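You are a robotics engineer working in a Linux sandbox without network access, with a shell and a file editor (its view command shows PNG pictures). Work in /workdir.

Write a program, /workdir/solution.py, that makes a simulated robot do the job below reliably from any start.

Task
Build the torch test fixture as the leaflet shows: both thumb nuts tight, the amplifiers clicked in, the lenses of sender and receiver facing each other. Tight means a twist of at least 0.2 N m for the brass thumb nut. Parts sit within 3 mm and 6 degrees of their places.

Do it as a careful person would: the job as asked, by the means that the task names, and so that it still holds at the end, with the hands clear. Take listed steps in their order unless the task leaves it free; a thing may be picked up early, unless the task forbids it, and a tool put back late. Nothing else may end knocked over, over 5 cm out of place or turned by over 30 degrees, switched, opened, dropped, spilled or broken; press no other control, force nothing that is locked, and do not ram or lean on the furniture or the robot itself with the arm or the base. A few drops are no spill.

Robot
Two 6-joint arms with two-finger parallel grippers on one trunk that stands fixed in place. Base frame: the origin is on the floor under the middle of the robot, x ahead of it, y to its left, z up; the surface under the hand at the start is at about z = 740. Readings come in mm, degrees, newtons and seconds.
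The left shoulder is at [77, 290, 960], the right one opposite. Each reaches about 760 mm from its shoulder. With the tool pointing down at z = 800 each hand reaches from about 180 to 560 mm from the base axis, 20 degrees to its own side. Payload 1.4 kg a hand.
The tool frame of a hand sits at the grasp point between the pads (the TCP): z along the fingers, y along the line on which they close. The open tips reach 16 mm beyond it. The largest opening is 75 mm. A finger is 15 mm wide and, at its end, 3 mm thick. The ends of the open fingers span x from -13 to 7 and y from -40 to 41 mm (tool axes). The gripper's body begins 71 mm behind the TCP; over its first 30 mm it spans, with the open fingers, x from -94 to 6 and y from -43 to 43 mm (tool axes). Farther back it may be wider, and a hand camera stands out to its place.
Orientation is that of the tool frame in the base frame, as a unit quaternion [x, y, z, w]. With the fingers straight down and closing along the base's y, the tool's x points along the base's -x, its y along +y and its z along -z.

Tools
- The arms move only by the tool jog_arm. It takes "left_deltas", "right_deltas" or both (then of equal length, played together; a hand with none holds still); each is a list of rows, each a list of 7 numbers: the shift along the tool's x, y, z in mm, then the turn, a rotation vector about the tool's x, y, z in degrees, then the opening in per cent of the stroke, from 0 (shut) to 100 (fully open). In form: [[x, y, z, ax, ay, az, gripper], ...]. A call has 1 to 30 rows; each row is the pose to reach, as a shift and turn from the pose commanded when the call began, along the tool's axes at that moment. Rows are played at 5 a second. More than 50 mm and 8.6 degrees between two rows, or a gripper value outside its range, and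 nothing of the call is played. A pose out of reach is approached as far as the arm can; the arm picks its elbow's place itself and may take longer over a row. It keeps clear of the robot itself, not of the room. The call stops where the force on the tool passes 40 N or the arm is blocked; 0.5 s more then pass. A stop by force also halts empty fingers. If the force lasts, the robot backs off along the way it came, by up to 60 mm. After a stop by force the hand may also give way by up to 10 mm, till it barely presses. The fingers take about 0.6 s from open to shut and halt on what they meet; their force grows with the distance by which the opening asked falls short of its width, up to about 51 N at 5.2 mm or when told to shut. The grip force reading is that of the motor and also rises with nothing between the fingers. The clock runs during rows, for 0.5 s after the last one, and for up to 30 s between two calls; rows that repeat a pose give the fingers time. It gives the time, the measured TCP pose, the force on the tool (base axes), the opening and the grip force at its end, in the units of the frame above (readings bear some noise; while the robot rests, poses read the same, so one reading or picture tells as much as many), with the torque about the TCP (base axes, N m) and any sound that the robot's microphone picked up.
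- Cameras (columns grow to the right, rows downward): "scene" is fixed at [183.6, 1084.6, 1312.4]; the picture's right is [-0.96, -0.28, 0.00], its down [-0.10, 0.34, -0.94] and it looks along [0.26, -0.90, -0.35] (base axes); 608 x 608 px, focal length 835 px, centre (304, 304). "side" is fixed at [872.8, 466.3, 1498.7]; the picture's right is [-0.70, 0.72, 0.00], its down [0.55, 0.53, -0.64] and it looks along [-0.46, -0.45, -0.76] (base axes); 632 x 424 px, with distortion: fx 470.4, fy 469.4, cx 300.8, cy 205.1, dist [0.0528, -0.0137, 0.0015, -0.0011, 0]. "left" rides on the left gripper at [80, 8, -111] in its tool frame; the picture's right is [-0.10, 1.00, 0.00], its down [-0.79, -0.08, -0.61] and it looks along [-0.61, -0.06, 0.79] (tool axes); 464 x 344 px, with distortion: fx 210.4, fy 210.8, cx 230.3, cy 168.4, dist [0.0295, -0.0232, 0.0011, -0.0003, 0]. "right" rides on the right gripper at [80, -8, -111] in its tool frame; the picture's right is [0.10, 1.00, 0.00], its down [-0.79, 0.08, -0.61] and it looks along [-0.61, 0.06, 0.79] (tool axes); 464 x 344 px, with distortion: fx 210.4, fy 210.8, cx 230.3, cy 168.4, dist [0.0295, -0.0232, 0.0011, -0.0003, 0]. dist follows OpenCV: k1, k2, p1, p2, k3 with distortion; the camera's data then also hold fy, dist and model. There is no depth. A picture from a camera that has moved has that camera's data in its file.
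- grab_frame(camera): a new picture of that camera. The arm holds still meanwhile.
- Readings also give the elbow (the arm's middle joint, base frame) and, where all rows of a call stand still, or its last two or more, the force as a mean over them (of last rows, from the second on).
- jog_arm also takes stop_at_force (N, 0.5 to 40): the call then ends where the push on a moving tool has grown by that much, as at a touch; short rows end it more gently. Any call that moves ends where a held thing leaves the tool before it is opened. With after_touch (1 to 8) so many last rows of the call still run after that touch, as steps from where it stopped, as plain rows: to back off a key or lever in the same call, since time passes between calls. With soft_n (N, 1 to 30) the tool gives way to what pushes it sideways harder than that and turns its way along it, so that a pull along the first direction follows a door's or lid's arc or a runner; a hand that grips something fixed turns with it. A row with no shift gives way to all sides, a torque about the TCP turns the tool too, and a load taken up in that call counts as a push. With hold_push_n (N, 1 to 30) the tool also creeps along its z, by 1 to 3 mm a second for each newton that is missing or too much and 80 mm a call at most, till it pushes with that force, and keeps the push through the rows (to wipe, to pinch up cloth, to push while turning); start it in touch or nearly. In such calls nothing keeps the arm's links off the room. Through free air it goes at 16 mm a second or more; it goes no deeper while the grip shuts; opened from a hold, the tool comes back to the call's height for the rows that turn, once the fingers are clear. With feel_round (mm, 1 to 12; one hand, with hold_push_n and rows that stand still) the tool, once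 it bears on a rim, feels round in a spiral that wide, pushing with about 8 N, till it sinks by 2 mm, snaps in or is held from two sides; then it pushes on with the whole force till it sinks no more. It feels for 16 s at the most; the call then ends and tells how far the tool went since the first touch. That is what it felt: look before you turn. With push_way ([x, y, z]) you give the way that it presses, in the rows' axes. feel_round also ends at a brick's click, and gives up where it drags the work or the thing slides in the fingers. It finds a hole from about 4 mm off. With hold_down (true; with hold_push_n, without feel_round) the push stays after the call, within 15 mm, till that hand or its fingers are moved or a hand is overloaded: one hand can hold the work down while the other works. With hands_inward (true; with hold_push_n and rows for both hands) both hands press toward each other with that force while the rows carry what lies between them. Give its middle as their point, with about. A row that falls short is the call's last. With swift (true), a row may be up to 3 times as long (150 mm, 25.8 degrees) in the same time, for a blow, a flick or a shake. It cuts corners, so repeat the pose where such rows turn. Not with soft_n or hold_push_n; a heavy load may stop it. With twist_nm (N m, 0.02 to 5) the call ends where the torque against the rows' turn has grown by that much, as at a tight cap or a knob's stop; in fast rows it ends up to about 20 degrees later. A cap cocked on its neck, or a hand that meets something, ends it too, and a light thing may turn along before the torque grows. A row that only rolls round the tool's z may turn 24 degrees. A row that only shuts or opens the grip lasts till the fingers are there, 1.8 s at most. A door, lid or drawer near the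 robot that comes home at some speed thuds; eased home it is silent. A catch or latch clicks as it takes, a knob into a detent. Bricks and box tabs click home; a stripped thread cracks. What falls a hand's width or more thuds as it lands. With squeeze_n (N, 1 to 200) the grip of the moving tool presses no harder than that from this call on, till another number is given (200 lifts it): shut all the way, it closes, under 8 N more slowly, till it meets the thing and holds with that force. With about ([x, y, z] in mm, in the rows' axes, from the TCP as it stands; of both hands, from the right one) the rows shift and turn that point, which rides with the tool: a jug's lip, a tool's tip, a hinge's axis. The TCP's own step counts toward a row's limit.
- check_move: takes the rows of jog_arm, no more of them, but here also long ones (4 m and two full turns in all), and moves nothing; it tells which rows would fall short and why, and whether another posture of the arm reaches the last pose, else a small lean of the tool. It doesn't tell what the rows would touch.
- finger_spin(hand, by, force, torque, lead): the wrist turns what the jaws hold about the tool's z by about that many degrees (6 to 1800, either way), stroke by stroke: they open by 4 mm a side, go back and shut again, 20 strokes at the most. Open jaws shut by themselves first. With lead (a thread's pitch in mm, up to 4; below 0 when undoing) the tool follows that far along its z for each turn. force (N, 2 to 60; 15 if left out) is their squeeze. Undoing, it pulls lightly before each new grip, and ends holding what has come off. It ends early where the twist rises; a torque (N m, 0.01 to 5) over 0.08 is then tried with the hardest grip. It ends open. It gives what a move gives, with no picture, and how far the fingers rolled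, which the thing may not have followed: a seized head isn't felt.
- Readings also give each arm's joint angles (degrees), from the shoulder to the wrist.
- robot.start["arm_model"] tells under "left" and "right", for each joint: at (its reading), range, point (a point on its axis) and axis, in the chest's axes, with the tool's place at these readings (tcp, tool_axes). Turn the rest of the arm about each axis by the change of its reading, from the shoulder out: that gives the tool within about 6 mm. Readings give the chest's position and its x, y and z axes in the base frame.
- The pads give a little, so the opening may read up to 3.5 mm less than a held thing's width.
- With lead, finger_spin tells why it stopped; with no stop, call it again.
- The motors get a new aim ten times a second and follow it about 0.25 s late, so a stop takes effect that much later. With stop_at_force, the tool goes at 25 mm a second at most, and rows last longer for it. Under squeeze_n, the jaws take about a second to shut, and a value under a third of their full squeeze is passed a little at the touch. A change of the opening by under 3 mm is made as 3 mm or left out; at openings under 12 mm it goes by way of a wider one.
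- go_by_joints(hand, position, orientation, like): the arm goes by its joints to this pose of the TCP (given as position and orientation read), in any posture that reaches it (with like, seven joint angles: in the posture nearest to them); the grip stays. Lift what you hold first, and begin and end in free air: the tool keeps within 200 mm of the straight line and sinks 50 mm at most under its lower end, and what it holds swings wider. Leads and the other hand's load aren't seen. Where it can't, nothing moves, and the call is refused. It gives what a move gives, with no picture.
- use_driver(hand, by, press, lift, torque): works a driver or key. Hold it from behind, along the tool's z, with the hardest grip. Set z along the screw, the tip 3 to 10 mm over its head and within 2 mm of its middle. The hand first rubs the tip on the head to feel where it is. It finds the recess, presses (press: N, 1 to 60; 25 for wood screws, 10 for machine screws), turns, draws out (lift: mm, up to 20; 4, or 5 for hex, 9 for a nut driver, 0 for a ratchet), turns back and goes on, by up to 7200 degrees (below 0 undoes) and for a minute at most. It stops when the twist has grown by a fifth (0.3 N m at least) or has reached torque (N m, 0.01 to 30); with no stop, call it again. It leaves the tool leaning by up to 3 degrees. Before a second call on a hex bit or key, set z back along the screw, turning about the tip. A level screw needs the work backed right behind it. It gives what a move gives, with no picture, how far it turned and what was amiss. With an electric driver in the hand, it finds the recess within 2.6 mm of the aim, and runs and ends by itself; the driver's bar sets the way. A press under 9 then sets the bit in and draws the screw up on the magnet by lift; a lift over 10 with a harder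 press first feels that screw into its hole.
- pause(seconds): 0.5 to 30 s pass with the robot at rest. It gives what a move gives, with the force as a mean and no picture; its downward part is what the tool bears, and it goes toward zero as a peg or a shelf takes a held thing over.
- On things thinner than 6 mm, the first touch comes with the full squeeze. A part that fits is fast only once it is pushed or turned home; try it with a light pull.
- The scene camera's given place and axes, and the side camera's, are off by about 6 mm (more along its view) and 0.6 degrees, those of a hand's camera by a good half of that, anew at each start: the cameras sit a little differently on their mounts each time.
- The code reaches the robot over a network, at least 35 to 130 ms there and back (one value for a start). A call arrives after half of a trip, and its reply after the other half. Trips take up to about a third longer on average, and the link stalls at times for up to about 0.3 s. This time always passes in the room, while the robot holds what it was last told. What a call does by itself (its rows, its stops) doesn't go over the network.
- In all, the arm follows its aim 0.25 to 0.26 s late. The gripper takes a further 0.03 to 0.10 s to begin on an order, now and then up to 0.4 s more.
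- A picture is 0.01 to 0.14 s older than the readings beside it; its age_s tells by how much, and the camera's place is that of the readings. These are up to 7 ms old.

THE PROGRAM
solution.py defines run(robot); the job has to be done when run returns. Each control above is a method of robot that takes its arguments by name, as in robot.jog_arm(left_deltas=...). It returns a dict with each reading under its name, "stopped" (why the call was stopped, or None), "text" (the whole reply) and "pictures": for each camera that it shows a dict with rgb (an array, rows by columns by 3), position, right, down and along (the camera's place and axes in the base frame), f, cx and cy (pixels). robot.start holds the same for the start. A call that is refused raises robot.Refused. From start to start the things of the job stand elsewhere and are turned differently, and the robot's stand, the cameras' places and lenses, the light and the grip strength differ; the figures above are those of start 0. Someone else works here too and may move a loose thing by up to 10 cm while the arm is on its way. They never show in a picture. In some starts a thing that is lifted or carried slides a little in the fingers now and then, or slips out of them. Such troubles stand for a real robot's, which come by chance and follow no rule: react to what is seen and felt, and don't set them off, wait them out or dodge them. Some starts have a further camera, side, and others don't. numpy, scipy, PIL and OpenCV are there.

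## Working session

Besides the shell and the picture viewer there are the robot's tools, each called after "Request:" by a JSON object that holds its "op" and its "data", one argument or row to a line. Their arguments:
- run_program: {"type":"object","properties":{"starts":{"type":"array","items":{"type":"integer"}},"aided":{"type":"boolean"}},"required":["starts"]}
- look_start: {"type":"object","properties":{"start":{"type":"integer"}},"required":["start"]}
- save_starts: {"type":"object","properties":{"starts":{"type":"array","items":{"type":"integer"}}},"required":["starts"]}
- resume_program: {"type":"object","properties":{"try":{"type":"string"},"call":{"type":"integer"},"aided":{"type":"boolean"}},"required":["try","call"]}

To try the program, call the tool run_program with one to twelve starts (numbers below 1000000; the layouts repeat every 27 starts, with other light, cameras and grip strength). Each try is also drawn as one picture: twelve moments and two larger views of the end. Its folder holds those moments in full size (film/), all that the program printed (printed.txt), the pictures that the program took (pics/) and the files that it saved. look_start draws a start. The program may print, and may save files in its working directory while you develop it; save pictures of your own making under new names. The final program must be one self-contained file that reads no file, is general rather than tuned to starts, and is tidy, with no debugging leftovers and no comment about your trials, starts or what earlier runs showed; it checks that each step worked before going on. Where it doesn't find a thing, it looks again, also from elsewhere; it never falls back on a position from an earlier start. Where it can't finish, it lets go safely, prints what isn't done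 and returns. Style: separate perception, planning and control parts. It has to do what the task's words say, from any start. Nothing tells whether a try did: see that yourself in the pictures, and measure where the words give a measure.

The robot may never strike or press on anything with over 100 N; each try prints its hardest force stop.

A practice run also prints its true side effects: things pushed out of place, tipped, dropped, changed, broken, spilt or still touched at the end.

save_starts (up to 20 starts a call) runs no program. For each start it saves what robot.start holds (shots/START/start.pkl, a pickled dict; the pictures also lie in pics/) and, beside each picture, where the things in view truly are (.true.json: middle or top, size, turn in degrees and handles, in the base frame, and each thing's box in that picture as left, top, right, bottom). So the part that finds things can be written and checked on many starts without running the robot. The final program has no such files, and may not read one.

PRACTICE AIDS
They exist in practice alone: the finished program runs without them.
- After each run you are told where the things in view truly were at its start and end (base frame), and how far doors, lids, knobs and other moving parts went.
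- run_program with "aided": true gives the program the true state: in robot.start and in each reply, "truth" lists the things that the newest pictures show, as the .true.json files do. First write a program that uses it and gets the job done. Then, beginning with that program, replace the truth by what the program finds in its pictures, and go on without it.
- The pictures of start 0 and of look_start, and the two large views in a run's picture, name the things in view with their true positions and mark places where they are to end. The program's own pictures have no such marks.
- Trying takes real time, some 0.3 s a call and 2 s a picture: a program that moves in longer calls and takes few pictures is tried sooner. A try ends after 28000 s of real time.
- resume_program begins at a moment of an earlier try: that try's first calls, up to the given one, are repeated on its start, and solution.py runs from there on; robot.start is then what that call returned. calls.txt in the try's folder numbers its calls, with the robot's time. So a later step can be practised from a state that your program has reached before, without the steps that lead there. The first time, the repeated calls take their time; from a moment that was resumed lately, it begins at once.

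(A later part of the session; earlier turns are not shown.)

```bash
cd /workdir && cat src/j_skills.py && cat src/k_job.py
```

```text
# ----------------------------------------------------------------------------
# Control: picking, placing, fitting and fastening
# ----------------------------------------------------------------------------
PECKS = ([(0.0, 0.0)] * 2 + [1.7 * about(2, angle)[:2, 0] for angle in (0, 180, 90, 270)]
         + [3.0 * about(2, angle)[:2, 0] for angle in (45, 225, 135, 315)])
STAND_OFF, STRAY, SEAT_PLAY = 6.0, 7.0, 0.7
THREAD_LENGTH, THREAD_PITCH, NUT_TWIST = 6.0, 1.0, 0.27
RUNNING_SQUEEZE, SEATING_SQUEEZE = 22, 40


def is_near(kind, a, b, shift, angle):
    offset, turned = kind.offset(a, b)
    return np.linalg.norm(offset) < shift and turned < angle


def pinched(tool, planned, place):
    """How a part sits in the hand once the pads have centred and squared it; planned is the tool pose aimed at."""
    aimed, in_hand = inverse(tool) @ planned @ pose(PAD_CENTRE), inverse(tool) @ place
    return pose(aimed[:3, 3] * (1, 0, 1), swing(aimed[:3, 1], EY)) @ pose(-aimed[:3, 3]) @ in_hand


class Hands:
    """The things that a hand does to a part. Each checks its outcome and raises Trouble if that is amiss."""

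    def __init__(self, workplace):
        self.place, self.bench, self.eyes, self.arms = workplace, workplace.bench, workplace.eyes, workplace.arms

    def hover_over(self, part, seat):
        """Brings a hand over a part, ready for the grasp that suits the part as it is seen from there."""
        for _ in range(4):
            if part.lead < CLEAR_LEAD:
                self.place.study(part, 3)
            pick, planned = plan_pick(self.arms, self.bench, part, seat), part.pose
            if pick is None:
                raise Trouble(f"no hand can get hold of the {part.kind.name}")
            arm, opening = pick.arm, pick.opening
            self.place.travel(arm, plan_hover(arm, pick.tool, self.place.scene(arm), opening), opening)
            views = self.eyes.look_round(arm)
            sighting = self.eyes.sight(part, [views[0].taken_as_exact()] + views[1:])
            if sighting and sighting.belief > FAIR_BELIEF:
                part.accept(sighting)
                part.lead = max(part.lead, CLEAR_LEAD * (len(part.views) > 5))
                if is_near(part.kind, planned, part.pose, 5, 9):
                    tools = part.pose @ part.kind.symmetries @ inverse(planned) @ pick.tool
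                    return replace(pick, tool=min(tools, key=lambda t: np.linalg.norm(twist_between(t, pick.tool))))
            elif not self.place.confirm(part):
                raise Trouble(f"the {part.kind.name} is not where it was")
        raise Trouble(f"the {part.kind.name} looks different each time")

    @staticmethod
    def close_in(arm, tool):
        """Takes the open fingers from above a tool pose down to it."""
        out = way_out(tool)
        height = (arm.tool[2, 3] - tool[2, 3]) / out[2]
        if height > 36:
            arm.reach(shifted(tool, 28 * out), PAD_CENTRE, 12)
        arm.trim(shifted(tool, (arm.tool[2, 3] - tool[2, 3]) / out[2] * out), PAD_CENTRE, tolerance=2.0, tries=2)
        for _ in range(3):
            arm.reach(tool, PAD_CENTRE)
            error = arm.error(tool, PAD_CENTRE)[:3] @ tool[:3, :3]
            if np.all(np.abs(error) < (2.0, 3.0, 1.8)):
                break
        arm.relax()
        if np.any(np.abs(error) > (5, 6.5, 5)):
            arm.mishaps.append(arm.posture_for(tool))
            raise Trouble("the fingers do not get down to the part")

    def pick(self, part, seat):
        """Takes up a part, and returns the arm that holds it."""
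        pick = self.hover_over(part, seat)
        arm = pick.arm
        self.close_in(arm, pick.tool)
        tool = arm.tool
        arm.set_grip(0)
        part.views, part.seat, part.fastened = [], None, False
        if not pick.width - 4 < arm.opening < pick.width + 2.5:
            part.lead = 0
            arm.mishaps.append(arm.q)
            raise Trouble(f"the fingers did not close on the {part.kind.name} as they should")
        squared = nudged(part.pose, np.r_[np.zeros(5), pick.skew])
        arm.held, arm.in_hand, arm.load = part, pinched(tool, pick.tool, squared), part.kind.weight
        self.place.withdraw(arm)
        self.check_hold(arm, [self.eyes.look(arm.hand)])
        return arm

    def check_hold(self, arm, views):
        if arm.opening < 5:
            raise Trouble(f"the {arm.held.kind.name} has slipped out of the hand")
        in_hand = self.eyes.sight_held(arm, views)
        if in_hand is not None:
            arm.in_hand, arm.held.pose = in_hand, arm.tool @ in_hand

    def carry(self, arm, home, height):
        """Takes the held part to above a pose and looks; False if it has shifted so far that it needs a new plan."""
        in_hand, base = arm.in_hand, self.bench.base
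        tool = shifted(home, height * EZ) @ inverse(in_hand)
        self.place.travel(arm, plan_hover(arm, tool, self.place.scene(arm), least=12))
        self.check_hold(arm, self.eyes.look_round(arm))
        return is_near(arm.held.kind, in_hand, arm.in_hand, 4, 6) and is_near(PLATE, base, self.bench.base, 4, 2)

    def deliver(self, arm, seat):
        """Takes the held part to its seat, or to a rest on the mat from which it can be taken up better."""
        for _ in range(4):
            plan, goal = plan_place(self.arms, self.bench, arm, seat), self.bench.goal(seat)
            if plan is None:
                break
            home, is_seat = plan
            if self.carry(arm, home, seat.travel if is_seat else 0):
                return self.fit(arm, seat, inverse(goal) @ home) if is_seat else self.set_down(arm, home)
        self.put_aside(arm)

    def put_aside(self, arm):
        home = plan_rest(self.bench, arm)
        if home is None:
            raise Trouble(f"there is no room to put the {arm.held.kind.name} down")
        self.carry(arm, home, 0)
        self.set_down(arm, home)

    def set_down(self, arm, home):
        part, point = arm.held, arm.in_hand[:3, 3]
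        tool = home @ inverse(arm.in_hand)
        arm.reach(shifted(tool, 5 * EZ), point)
        for _ in range(3):
            arm.rise(arm.error(tool, point)[2] - 1.5, point, 2)
            if arm.error(tool, point)[2] > -0.8:
                break
        self.release(arm, pose(np.r_[part.position[:2], home[2, 3]], home[:3, :3]))
        sighting = self.eyes.sight(part, self.eyes.look_round(arm))
        if sighting and sighting.belief > FAIR_BELIEF:
            part.accept(sighting)
        elif not self.place.confirm(part):
            raise Trouble(f"the {part.kind.name} did not stay where it was put down")

    def release(self, arm, place):
        """Opens the fingers as far as there is room, leaving the part at a pose, and withdraws."""
        part, openings = arm.held, np.minimum(arm.opening + np.array([14.0, 11, 8.5, 6.5]), FULL_OPENING)
        gaps = ball_gaps(arm.hand, np.array([arm.tool] * 4), openings, self.bench.shape(part))[:, FINGERS].min(1)
        arm.let_go(openings[np.argmax(gaps > min(gaps.max() - 0.5, 1.5))])
        part.pose = place
        self.place.withdraw(arm)

    def fit(self, arm, seat, symmetry):
        """Works the held part into its seat, lets go, and checks that it sits there."""
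        part = arm.held
        for count, offset in enumerate(PECKS):
            if count and count % 2 == 0:
                self.place.withdraw(arm)
                self.check_hold(arm, self.eyes.look_round(arm))
            home = self.bench.goal(seat) @ symmetry
            mouth = apply(arm.in_hand @ inverse(home), home[:3, 3] + part.kind.bottom * EZ)
            entry = shifted(home @ inverse(arm.in_hand), (*offset, seat.travel))
            if self.peck(arm, entry, mouth) and self.sink(arm, seat, entry, mouth):
                self.release(arm, shifted(home, THREAD_LENGTH * (part.kind is NUT) * EZ))
                return self.check_seat(part, seat, self.eyes.look_round(arm))
            arm.relax()
            arm.glide(arm.line((arm.error(entry, mouth)[2] + 5) * EZ, mouth, 99)[-1:], 6)
        part.lead = 0
        arm.mishaps.append(arm.q)
        self.place.withdraw(arm)
        self.put_aside(arm)
        raise Trouble(f"the {part.kind.name} does not go in")

    @staticmethod
    def peck(arm, entry, mouth):
        """Sets a part's mouth on its seat's and rubs it round there; whether it has sunk in."""
        slope = arm.calibration.jacobian(arm.q, apply(entry, mouth))[:3, 1]
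        slope /= slope[2]
        above = shifted(entry, (STAND_OFF + tilt_of(entry) / 9 + arm.load) * slope)
        for _ in range(3):
            arm.reach(above, mouth, 6)
            error = arm.error(above, mouth)
            if abs(error[2]) < 2.2 and np.linalg.norm(error[:2]) < 5:
                break
        arm.trim(shifted(entry, -arm.error(entry, mouth)[2] * slope), mouth, span=75 * (arm.held.kind is PLATE))
        error = arm.error(entry, mouth)
        if np.linalg.norm((error[:3] - error[2] * slope)) > 2.5:
            return False
        arm.rise(error[2] - 2, mouth, 2)
        arm.work_down(np.tile(arm.q, (12, 1)), 2.5, mouth, np.linspace(1.5, 3.5, 12))
        error = arm.error(entry, mouth)
        return error[2] > 2.2 and np.linalg.norm(error[:2]) < STRAY

    @staticmethod
    def sink(arm, seat, entry, mouth):
        """Eases a part that has entered its seat down to the bottom; whether it has got far enough to be let go."""
        travel = seat.travel - THREAD_LENGTH * (seat.kind is NUT)
        for force in (3, 4, 6, 8):
            depth = arm.error(entry, mouth)[2]
            way = arm.line(-max(travel - depth, 0.5) * EZ, mouth, 2.5)
            arm.work_down(np.r_[way, np.tile(way[-1], (5, 1))], force, mouth, 1.8)
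            gained, depth = arm.error(entry, mouth)[2] - depth, arm.error(entry, mouth)[2]
            if depth > travel - 1.5 or gained < 0.5 and force > 3:
                break
        if depth < min(travel - 2.5, max(0.5 * travel, 6)) or np.linalg.norm(arm.error(entry, mouth)[:2]) > STRAY:
            return False
        return Hands.click_in(arm, mouth) if seat.kind is AMPLIFIER else True

    @staticmethod
    def click_in(arm, mouth):
        """Lets an amplifier find its feet in its slot, grips it anew and presses until it is heard to click."""
        arm.relax()
        arm.heard = ""
        arm.set_grip(arm.opening + 8)
        arm.set_grip(0)
        for force in (9, 13, 17, 21, 25):
            arm.work_down(np.tile(arm.q, (6, 1)), force, mouth, 1.0)
            arm.held.fastened = "snap" in arm.heard or "click" in arm.heard
            if arm.held.fastened:
                break
        return arm.held.fastened

    def check_seat(self, part, seat, views):
        """Gives a part its seat if it is seen there, from a second side if need be."""
        def is_seated():
            shift, angle = part.kind.offset(self.bench.goal(seat), part.pose)
            height = THREAD_LENGTH * (part.kind is NUT and not part.fastened)
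            return np.linalg.norm(shift[:2]) < 3.5 and -3.5 < shift[2] < height + 2.8 and angle < 5.5

        part.seat, part.views, expected = seat, [], part.pose
        sighting = self.eyes.sight(part, views)
        if sighting and sighting.belief > LEAST_BELIEF:
            part.accept(sighting)
        if not (sighting and sighting.belief > LEAST_BELIEF and is_seated()):
            part.pose = expected
            if not self.place.study(part, 3):
                part.lose()
            if part.lost or not is_seated():
                part.seat, part.fastened = None, False
                raise Trouble(f"the {part.kind.name} does not sit in its place")
        goal = self.bench.goal(seat)[:3, 3]
        play = np.clip(0.6 * (part.position - goal)[:2], -SEAT_PLAY, SEAT_PLAY)
        part.pose, part.views = pose(np.r_[goal[:2] + play, expected[2, 3]], expected[:3, :3]), []

    def tighten(self, nut):
        """Runs a nut down its stud in strokes, until it twice in a row resists with the twist asked for."""
        seat, turned, stalled = nut.seat, 0.0, False
        while not nut.fastened:
            if turned > 360 * (THREAD_LENGTH / THREAD_PITCH + 4):
                raise Trouble("the thumb nut does not come tight")
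            stroke, position = plan_stroke(self.arms, self.bench, nut), nut.position
            if stroke is None:
                raise Trouble("no hand can turn the thumb nut")
            arm, grasp, sweep = stroke
            opening, angle = NUT.widths[0] + FINGER_ROOM, 0.0
            self.place.travel(arm, plan_hover(arm, shifted(grasp, position), self.place.scene(arm), opening), opening)
            self.eyes.look_round(arm)
            self.close_in(arm, shifted(grasp, nut.position))
            for count in range(int(np.ceil(1250 / sweep))):
                if count:
                    self.swing_back(arm, shifted(grasp, nut.position), nut.position, angle)
                angle, stalls = self.stroke(arm, nut, sweep, stalled)
                nut.fastened, turned, stalled = stalled and stalls, turned + angle, stalls
                if nut.fastened:
                    break
            self.place.withdraw(arm)
            self.check_seat(nut, seat, self.eyes.look_round(arm))

    def stroke(self, arm, nut, sweep, is_last):
        """Grips a nut and turns it, a last time slowly and with all grip; the angle, and whether the nut stopped it."""
        opening, thread_left = arm.grip, nut.position[2] - self.bench.goal(nut.seat)[2, 3]
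        is_running = not is_last and thread_left > THREAD_PITCH * (0.6 + sweep / 360)
        sweep, pace = (min(sweep, 50), 3) if is_last else (sweep, 7)
        arm.set_grip(0, FULL_SQUEEZE if is_last else RUNNING_SQUEEZE if is_running else SEATING_SQUEEZE)
        if not NUT.widths[0] - 4 < arm.opening < NUT.widths[0] + 2.5:
            raise Trouble("the fingers did not close on the thumb nut as they should")
        start, stalls = arm.tool, False
        try:
            arm.follow(arm.circle(start, nut.position, -sweep * easing(sweep / pace)),
                       extra=arm.bearing(arm.q, 0.8, PAD_CENTRE), **({} if is_running else {"twist_nm": NUT_TWIST}))
        except Stopped as stop:
            stalls = not is_running and ("torque" in str(stop) or "left the tool" in str(stop))
            if not stalls:
                raise
        angle = (30 - twist_between(start, arm.tool)[5]) % 360 - 30
        nut.pose = shifted(nut.pose, -min(THREAD_PITCH * angle / 360, thread_left) * EZ)
        arm.let_go(opening)
        return angle, stalls

    @staticmethod
    def swing_back(arm, tool, centre, angle):
        """Takes the open fingers back round a nut, by an angle, to the tool pose at which a stroke begins."""
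        arm.follow(arm.circle(tool, centre, angle * (easing(abs(angle) / 7.5) - 1)))
        for _ in range(2):
            if np.any(np.abs(arm.error(tool, PAD_CENTRE)[:3] @ tool[:3, :3]) > (2.5, 3.0, 2.5)):
                arm.reach(tool, PAD_CENTRE)
# ----------------------------------------------------------------------------
# The job: the leaflet's steps in their order
# ----------------------------------------------------------------------------
ATTEMPTS = 12


class Job:
    def __init__(self, robot):
        self.place, self.seats = Workplace(robot), leaflet_steps()
        self.bench, self.arms, self.hands = self.place.bench, self.place.arms, Hands(self.place)
        self.early_picks = []

    def is_done(self, seat):
        part = self.bench.occupant(seat)
        return bool(part) and (part.fastened or seat.kind not in (NUT, AMPLIFIER))

    def choose(self, seat):
        """The loose part that is easiest to get to a seat."""
        def cost(part):
            pick = plan_pick(self.arms, self.bench, part, seat)
            in_the_way = np.linalg.norm((part.position - self.bench.goal(seat)[:3, 3])[:2]) < 25
            return (pick.cost if pick else 50) - 100 * in_the_way

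        loose = [part for part in self.bench.parts if part.kind is seat.kind and not part.seat]
        found = [part for part in loose if not part.lost or self.place.find(part)]
        if not found:
            raise Trouble(f"the {seat.kind.name} is nowhere to be seen")
        return found[0] if len(found) == 1 else min(found, key=cost)

    def move_aside(self, part):
        seat = next(seat for seat in self.seats if seat.kind is part.kind and not self.bench.occupant(seat))
        self.hands.put_aside(self.hands.pick(part, seat))

    def work_on(self, seat):
        """Does the next thing that a seat needs."""
        arm = next((arm for arm in self.arms if arm.held), None)
        if arm:
            return self.hands.deliver(arm, seat) if arm.held.kind is seat.kind else self.hands.put_aside(arm)
        if self.early_picks:
            return self.move_aside(self.early_picks.pop())
        if self.bench.occupant(seat):
            return self.hands.tighten(self.bench.occupant(seat))
        part = self.choose(seat)
        neighbour = plan_clearing(self.arms, self.bench, part)
        return self.move_aside(neighbour) if neighbour else self.hands.deliver(self.hands.pick(part, seat), seat)

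    def recover(self):
        """Gets the hands clear after trouble, and notes a part that has left the hand."""
        for arm in self.arms:
            part = arm.held
            if part and arm.opening < 5:
                part.lose()
            if arm.grip == 0 and (not part or part.lost):
                arm.let_go(min(max(arm.opening + FINGER_ROOM, 30), FULL_OPENING))
        self.place.back_off()

    def check_host(self, seat):
        """Makes sure that the post or holder which is to carry a part still stands in its place."""
        host = self.bench.occupant(seat.host)
        if host and host.kind is not PLATE and not any(arm.held for arm in self.arms):
            self.hands.check_seat(host, seat.host, [])

    def inspect(self):
        """Looks over the parts on top of the finished fixture; one that has left its place reopens its step."""
        hosts = [seat.host for seat in self.seats]
        views = [view for middle in ((0, 50, 800), (0, -100, 815))
                 for view in self.place.views_of(apply(self.bench.base, middle), 200, 1)]
        for seat in self.seats:
            if seat not in hosts and seat.kind not in (BUFFER, NUT):
                self.hands.check_seat(self.bench.occupant(seat), seat, views)

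    def build(self):
        attempts, troubled = collections.Counter(), False
        self.early_picks = plan_early_picks(self.arms, self.bench, self.seats)
        while True:
            seat = next((seat for seat in self.seats if not self.is_done(seat)), None)
            attempts[seat] += 1
            if attempts[seat] > ATTEMPTS:
                raise Trouble(f"the {seat.kind.name} could not be fitted" if seat else "the last look does not succeed")
            try:
                if troubled:
                    self.recover()
                if seat is None:
                    return self.inspect()
                if troubled:
                    self.check_host(seat)
                troubled = False
                self.work_on(seat)
            except Trouble as trouble:
                print("Trying again:", trouble)
                troubled = True

    def finish(self):
        """Leaves nothing in the hands and the hands clear."""
        self.recover()
        for arm in self.arms:
            if arm.held:
                self.hands.put_aside(arm)
        for arm in sorted(self.arms, key=self.place.is_parked):
            self.place.park(arm)


def run(robot):
    job = Job(robot)
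    try:
        job.place.set_up()
        job.build()
    except Trouble as trouble:
        print("Stopping:", trouble)
    try:
        job.finish()
    except Trouble as trouble:
        print("Could not clear away:", trouble)
    missing = [seat.kind.name for seat in job.seats if not job.is_done(seat)]
    print("Not done: " + ", ".join(missing) if missing else "The fixture is built.")
```

```bash
cd /workdir && cat src/g_plan.py
```

```text
# ----------------------------------------------------------------------------
# Planning: grasps, regrasps and ways through the air
# ----------------------------------------------------------------------------
FINGER_ROOM, TIP_TOUCH, HOVER = 12.0, 1.5, 30.0
MOVE_COST, HARD_GRASP = 1.5, 1.6
TALLEST_LOOSE = 845.0
CORNERS = np.r_[[0, 4, 49, 45], len(FINGER) + np.array([0, 4, 49, 45]), 2 * len(FINGER) + np.array([0, 4, 5, 9, 18])]


def tilt_of(tools):
    return angle_between(tools[..., :3, 2], -EZ)


def way_out(tools):
    """The steepest direction in which open fingers slide off a part."""
    return unit(EZ - tools[..., :3, 1] * tools[..., 2:3, 1])


def posture_costs(arm, tools):
    """How awkward each tool pose is for an arm: inf where it is out of reach."""
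    q = arm.calibration.rough_joints(tools)
    room = np.minimum(joint_room(q), joint_room(arm.calibration.rough_joints(shifted(tools, HOVER * EZ))) + 2)
    reach_left = UPPER_ARM * FOREARM / (UPPER_ARM + FOREARM) * (1 - np.cos(np.radians(q[..., 2] - ELBOW_BEND)))
    cost = (0.5 * (tilt_of(tools) / 45) ** 2 + 0.6 * np.clip(1 - room / 16, 0, 1) ** 2 + 0.1 * (q[..., 5] / 100) ** 2
            + 1.3 * np.exp(-reach_left / 13) + arm.wariness(q))
    return np.where(room > 2.5, cost, np.inf)


@dataclass(eq=False)
class Spot:
    """A pose of a part, with the cost of holding it there by each hand, symmetry and grasp."""
    pose: np.ndarray
    costs: np.ndarray
    checked: bool = False


class GraspPlanner:
    """Finds the cheapest chain of grasps that takes a part to a seat, by way of rests on the mat if need be.

    If a hand holds the part, its grasp comes first among all, and is allowed a tighter fit."""

    def __init__(self, arms, bench, part, last_resorts=False, wider=0.0):
        self.arms, self.bench, self.kind = arms, bench, part.kind
        usable = (self.kind.penalties < LAST_RESORT) | last_resorts
        self.grasps, self.penalties = self.kind.grasps[usable], self.kind.penalties[usable]
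        self.widths, self.allowances = self.kind.widths[usable], np.zeros(usable.sum())
        for arm in arms:
            if arm.held is part:
                self.grasps, self.penalties = np.r_[[inverse(arm.in_hand)], self.grasps], np.r_[0, self.penalties]
                self.widths, self.allowances = np.r_[arm.opening - 3, self.widths], np.r_[2.0, self.allowances]
        self.openings, scene = np.minimum(self.widths + FINGER_ROOM + wider, 74), bench.shape(part)
        is_floor = np.isin(scene.material, (MATERIAL["table"], MATERIAL["mat"]))
        self.floor, self.things = scene[is_floor], scene[~is_floor]

    def tools(self, place):
        """The tool poses for each symmetry and grasp."""
        return place @ self.kind.symmetries[:, None] @ self.grasps

    def best_tool(self, spot, hand, grasp):
        return self.tools(spot.pose)[np.argmin(spot.costs[hand, :, grasp]), grasp]

    def spot(self, place, floor=TABLE_TOP):
        """Rates all grasps at a pose by reach, by their height over a level floor and by how the weight twists them."""
        tools = self.tools(place)
        costs = np.full((len(self.arms),) + tools.shape[:2], np.inf, np.float32)
        symmetry, grasp = np.nonzero(tools[..., 2, 2] < -0.42)
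        balls = apply(tools[symmetry, grasp], gripper_balls("left", self.openings)[:, CORNERS][grasp])
        gaps = balls[..., 2] - RADII[CORNERS] - floor - np.where(FINGERS[CORNERS], -TIP_TOUCH, 3)
        clear = gaps.min(1, initial=50) + self.allowances[grasp] > 0
        symmetry, grasp = symmetry[clear], grasp[clear]
        held = tools[symmetry, grasp]
        levers = np.sum(np.cross(place[:3, 3] - (held @ pose(PAD_CENTRE))[:, :3, 3], EZ) * held[:, :3, 1], 1)
        for cost, arm in zip(costs, self.arms):
            cost[symmetry, grasp] = (posture_costs(arm, held) + self.penalties[grasp] / 2
                                     + (levers * self.kind.weight / 70) ** 2)
        return Spot(place, costs)

    def check(self, spot):
        """Adds what the things round a spot cost to its grasps."""
        for cost, arm in zip(spot.costs, self.arms):
            symmetry, grasp = np.nonzero(np.isfinite(cost))
            tools, openings = self.tools(spot.pose)[symmetry, grasp], self.openings[grasp]
            floor = ball_gaps(arm.hand, tools, openings, self.floor) - np.where(FINGERS, -TIP_TOUCH, 4)
            things = ball_gaps(arm.hand, tools, openings, self.things, 16.0) - np.where(FINGERS, 0.5, 4)
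            aslant = (np.abs(tools[:, 2, 1]) > 0.15) & (things.min(1, initial=50) > -2)
            leaving = shifted(tools[aslant], 20 * way_out(tools[aslant]))
            things[aslant] = np.minimum(things[aslant], ball_gaps(arm.hand, leaving, openings[aslant], self.things))
            own = body_room(arm.hand, arm.calibration.rough_joints(tools), openings) - 2 * BODY_ROOM
            floor, things = floor.min(1, initial=50), np.minimum(things.min(1, initial=50), own)
            cost[symmetry, grasp] += np.where(np.minimum(floor, things) + self.allowances[grasp] > 0, 0.8 * np.exp(
                -np.maximum(floor, 0) / 1.5) + 1.2 * np.exp(-np.maximum(things, 0) / 3), np.inf)
        spot.checked = True

    def rests(self):
        """Spots on clear stretches of the mat, for each way up and each heading of the part."""
        points = np.mgrid[-170:51:20, -260:261:20, MAT_TOP + 12:MAT_TOP + 13].reshape(3, -1).T
        room, spots = self.things.distance(points, 90.0), []
        merit = np.where(room > np.linalg.norm(self.kind.skin[:, :2], axis=1).max() + 14, room, -np.inf)
        between = np.mean([arm.calibration.stand[:3, 3] for arm in self.arms], 0) + 340 * EX
        merit = merit - 0.15 * np.linalg.norm((points - between)[:, :2], axis=1)
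        for _ in range(4):
            point = points[np.argmax(merit)]
            if not np.isfinite(merit.max()):
                break
            merit[np.linalg.norm(points - point, axis=1) < 85] = -np.inf
            for rest in self.kind.rests:
                upright = abs(rest[2, 2]) > 0.9
                height = MAT_TOP - self.kind.shape.at(pose(rotation=rest)).lowest()
                for yaw in [0] if upright and self.kind.is_round else range(0, 360, 20):
                    place = pose((*point[:2], height), about(2, yaw) @ rest)
                    if self.things.distance(apply(place, self.kind.skin)).min() > 8:
                        spots.append(self.spot(place, MAT_TOP))
                        spots[-1].costs += 0.4 * (self.kind.is_round and not upright)
        return spots

    def chain(self, start, spots):
        """The cheapest way from a start on to spots[0], as (cost, [(hand, grasp, spot)])."""
        while True:
            costs = np.array([spot.costs.min(1).ravel() for spot in spots])
            to_go, following = costs[0] + MOVE_COST, np.zeros(costs.shape[1], int)
            for _ in range(3):
                via = costs + (costs + to_go).min(1)[:, None] + MOVE_COST
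                following, to_go = np.where(via.min(0) < to_go, via.argmin(0), following), np.minimum(to_go, via.min(0))
            here, moves = start.costs.min(1).ravel(), []
            total = np.min(here + to_go)
            if not np.isfinite(total):
                return total, []
            while not moves or moves[-1][2] is not spots[0]:
                held = np.argmin(here + to_go)
                moves.append((*divmod(held, len(self.grasps)), spots[following[held]]))
                here = costs[following[held]]
            unchecked = {spot for spot in [start] + [move[2] for move in moves] if not spot.checked}
            if not unchecked:
                return total, moves
            for spot in unchecked:
                self.check(spot)

    def route(self, start, seat):
        """The cost and the moves from a start to a seat, and the seat's spot."""
        goal = self.spot(self.bench.goal(seat))
        goal.costs += np.maximum(tilt_of(self.tools(goal.pose)) - seat.steepest, 0) / 4
        cost, moves = self.chain(start, [goal])
        if cost > 2 * MOVE_COST + 1:
            cost, moves = self.chain(start, [goal] + self.rests())
        return cost, moves, goal


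@dataclass
class Pick:
    """The first grasp of a part on the way to its seat, and the cost of the whole way.

    A grasp may be askew by an angle about the upright: the part then turns as the fingers close on it."""
    cost: float
    arm: object
    tool: np.ndarray
    width: float
    opening: float
    skew: float


def plan_pick(arms, bench, part, seat):
    """The best pick of a part for a seat; None if there is none. Rougher grasps are tried where all others are hard."""
    best = None
    for last_resorts, skew in ((False, 0), (True, 0), (True, 13), (True, -13), (True, 26), (True, -26)):
        planner = GraspPlanner(arms, bench, part, last_resorts, 0.4 * abs(skew))
        start = planner.spot(nudged(part.pose, np.r_[np.zeros(5), skew]))
        planner.check(start)
        if not np.isfinite(start.costs.min()):
            continue
        cost, moves, _ = planner.route(start, seat)
        cost += abs(skew) / 20
        if moves and (best is None or cost < best.cost):
            hand, grasp, _ = moves[0]
            best = Pick(cost, arms[hand], planner.best_tool(start, hand, grasp), planner.widths[grasp],
                        planner.openings[grasp], skew)
        if best and start.costs.min() < HARD_GRASP:
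            break
    return best


def grasp_cost(arms, bench, part, without=None, filled=()):
    """How hard the easiest grasp of a part would be without some other part, or with some seats filled."""
    bench = copy.copy(bench)
    bench.parts = [other for other in bench.parts if other is not without]
    bench.obstacles = bench.obstacles + [seat.kind.shape.at(bench.goal(seat)) for seat in filled]
    planner = GraspPlanner(arms, bench, part)
    spot = planner.spot(part.pose)
    planner.check(spot)
    return spot.costs.min()


def plan_early_picks(arms, bench, seats):
    """The parts that are to be brought out first, since the growing fixture would hem them in."""
    kinds = [seat.kind for seat in seats]
    return [part for part in bench.loose() if grasp_cost(arms, bench, part, filled=seats[:kinds.index(part.kind)])
            > max(HARD_GRASP, grasp_cost(arms, bench, part) + 0.6)]


def plan_clearing(arms, bench, part):
    """A loose neighbour that is better moved before a part is taken up; None if there is none."""
    cost = grasp_cost(arms, bench, part)
    near = [other for other in bench.loose() if 0 < np.linalg.norm(other.position - part.position) < 130]
    costs = [grasp_cost(arms, bench, part, other) + grasp_cost(arms, bench, other) for other in near if cost > HARD_GRASP]
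    return near[np.argmin(costs)] if costs and min(costs) < cost - 0.3 else None


def plan_place(arms, bench, arm, seat):
    """The pose to take a held part to next, and whether that is its seat; None if there is no way on."""
    for last_resorts in (False, True):
        planner = GraspPlanner(arms, bench, arm.held, last_resorts)
        start = Spot(None, np.full((len(arms), 1, len(planner.grasps)), np.inf), checked=True)
        start.costs[arms.index(arm), 0, 0] = 0
        _, moves, goal = planner.route(start, seat)
        if moves:
            hand, grasp, spot = moves[0]
            return planner.best_tool(spot, hand, grasp) @ arm.in_hand, spot is goal
    return None


def plan_rest(bench, arm):
    """A pose on the mat in which the held part can be left; None if there is none."""
    planner = GraspPlanner([arm], bench, arm.held)
    for spot in sorted(planner.rests(), key=lambda spot: spot.costs[0, :, 0].min())[:20]:
        planner.check(spot)
        if np.isfinite(spot.costs[0, :, 0].min()):
            return planner.best_tool(spot, 0, 0) @ arm.in_hand
    return None


def plan_stroke(arms, bench, nut):
    """The arm, its first pose about the nut's middle, and the sweep of the longest easy stroke clockwise."""
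    planner, best = GraspPlanner(arms, bench, nut), (0, None)
    spot = planner.spot(pose(nut.position))
    planner.check(spot)
    for arm, costs in zip(arms, spot.costs):
        for length in range(2, 14):
            stretches = np.mean([np.roll(costs, k, 0) for k in range(length + 1)], 0)
            first = np.unravel_index(np.argmin(stretches), stretches.shape)
            merit = np.log(length) + 3 - stretches[first]
            if merit > best[0]:
                best = merit, (arm, shifted(planner.tools(spot.pose)[first], -nut.position), length * 360 / len(NUT.symmetries))
    return best[1]


def easing(steps):
    """Shares of a way, one a row, that speed up and slow down smoothly and take about so many rows at top speed."""
    count = int(steps) + 2
    speed = np.minimum(np.minimum(np.arange(count) + 0.5, count - np.arange(count) - 0.7), 1.5)
    return np.cumsum(speed) / speed.sum()


def eased(start, end, step):
    """Postures from start to end, one a row; step is the top speed in mm."""
    tools = tool_at(np.linspace(start, end, 5))
    twists = twist_between(tools[:-1], tools[1:])
    length = max(np.linalg.norm(twists[:, :3], axis=1).sum(), 5.5 * np.linalg.norm(twists[:, 3:], axis=1).sum())
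    return start + np.outer(easing(length / step), end - start)


def way_room(arm, postures, scene, opening=None):
    """The least room between the scene and the gripper, with what it holds, at each posture."""
    tools = arm.calibration.tool(postures, 0)
    room = np.minimum(ball_gaps(arm.hand, tools, np.full(len(tools), opening or arm.opening), scene, 32.0).min(1),
                      1.5 * body_room(arm.hand, postures, opening or arm.opening))
    if arm.held:
        room = np.minimum(room, scene.distance(apply(tools @ arm.in_hand, arm.held.kind.skin)).min(1))
    return room


def plan_hover(arm, tool, scene, opening=None, least=20):
    """The posture least far off a tool pose that gives the hand room, if it can be with the elbow as at that pose."""
    final, postures = arm.calibration.joints(tool, 0), []
    for height in range(least, least + 111, 8):
        target = shifted(tool, height * EZ + (0 if arm.held else min(height, 30) * (way_out(tool) - EZ)))
        q = arm.posture_for(target, free=LIGHT_JOINTS, weights=(1, 1, 1, 0.1, 0.1, 0.1), start=final)
        if np.linalg.norm(twist_between(arm.calibration.tool(q, 0), target)) > 3.5:
            q = arm.posture_for(target, start=final)
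        postures.append((way_room(arm, q[None], scene, opening)[0] - 0.04 * height, q))
        if postures[-1][0] > 11:
            break
    return max(postures, key=lambda posture: posture[0])[1]


def plan_way(arm, goal, scene, opening=None):
    """Corner postures for a way to a goal posture that keeps clear of the scene; None if there is none.

    On a long way, an empty hand passes over all that may stand loose on the table."""
    ends, best = np.array([arm.q, goal]), (-np.inf, None)
    opening, end_tools = max(opening or 0, arm.opening), tool_at(ends)
    end_room, levels = way_room(arm, ends, scene, opening) - 1, end_tools[:, 2, 3]
    is_long = np.linalg.norm(np.diff(end_tools[:, :2, 3], axis=0)) > 60 and not arm.held
    lowest = max(levels.min(), (TALLEST_LOOSE + 25 - arm.calibration.stand[2, 3]) if is_long else -np.inf)
    for rise, pull in ((0, 0), (20, 0), (40, 0), (65, 0), (95, 0), (110, 60), (160, 40), (200, 110)):
        tools = shifted(end_tools, np.outer(np.maximum(lowest + rise - levels, 0), EZ)
                        - pull * unit(end_tools[:, :3, 3] * (1, 1, 0)))
        corners = np.array([ends[0], *np.clip(joints_for(tools), JOINT_LOW, JOINT_HIGH), goal])
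        postures = np.concatenate([eased(a, b, 9.0) for a, b in zip(corners, corners[1:])])
        away = np.linalg.norm((tool_at(postures)[:, None, :2, 3] - end_tools[:, :2, 3]), axis=2)
        wanted = np.minimum(28, (np.minimum(end_room, 14) + 0.5 * away).min(1))
        room = way_room(arm, postures, scene, opening)
        if np.min(room - wanted) > best[0] and room.min() > min(end_room.min() - 2, 6):
            best = np.min(room - wanted), corners[1:]
        if best[0] > 0:
            break
    return best[1]


def plan_view(arm, point, distance, scene, keep_out, earlier=()):
    """The cost and posture of a clear look at a point, unlike the earlier directions of view; None if there is none."""
    bearing = point - arm.calibration.stand[:3, 3]
    yaw, tilt, stretch = np.mgrid[-105:106:15, -40:51:10, 1:2.3:0.2].reshape(3, -1)
    rotations = about(2, np.degrees(np.arctan2(bearing[1], bearing[0])) + yaw) @ about(1, -tilt) @ DOWN
    mount = arm.calibration.camera_in_tool
    sights = rotations @ mount[:3, :3] @ unit((0, -0.38, 1))
    tools = pose(point - sights * distance * stretch[:, None] - rotations @ mount[:3, 3], rotations)
    postures, eyes = arm.calibration.rough_joints(tools), apply(tools, mount[None, :3, 3])[:, 0]
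    lines = point + (eyes - point)[:, None] * np.linspace(0.25, 1, 12)[:, None]
    good = np.flatnonzero((joint_room(postures) > 6) & (scene.distance(lines).min(1) > 8))
    good = good[way_room(arm, postures[good], keep_out) > 15] if len(good) else good
    if not len(good):
        return np.inf, None
    costs = 3 * (stretch - 1) + ((angle_between(sights, -EZ) - 35) / 35) ** 2 + np.abs(postures - arm.q).max(1) / 300
    costs += 2 * arm.wariness(postures)
    for sight in earlier:
        costs += 1.5 * np.exp(-(angle_between(sights, sight) / 30) ** 2)
    best = good[np.argmin(costs[good])]
    return costs[best], postures[best]
```

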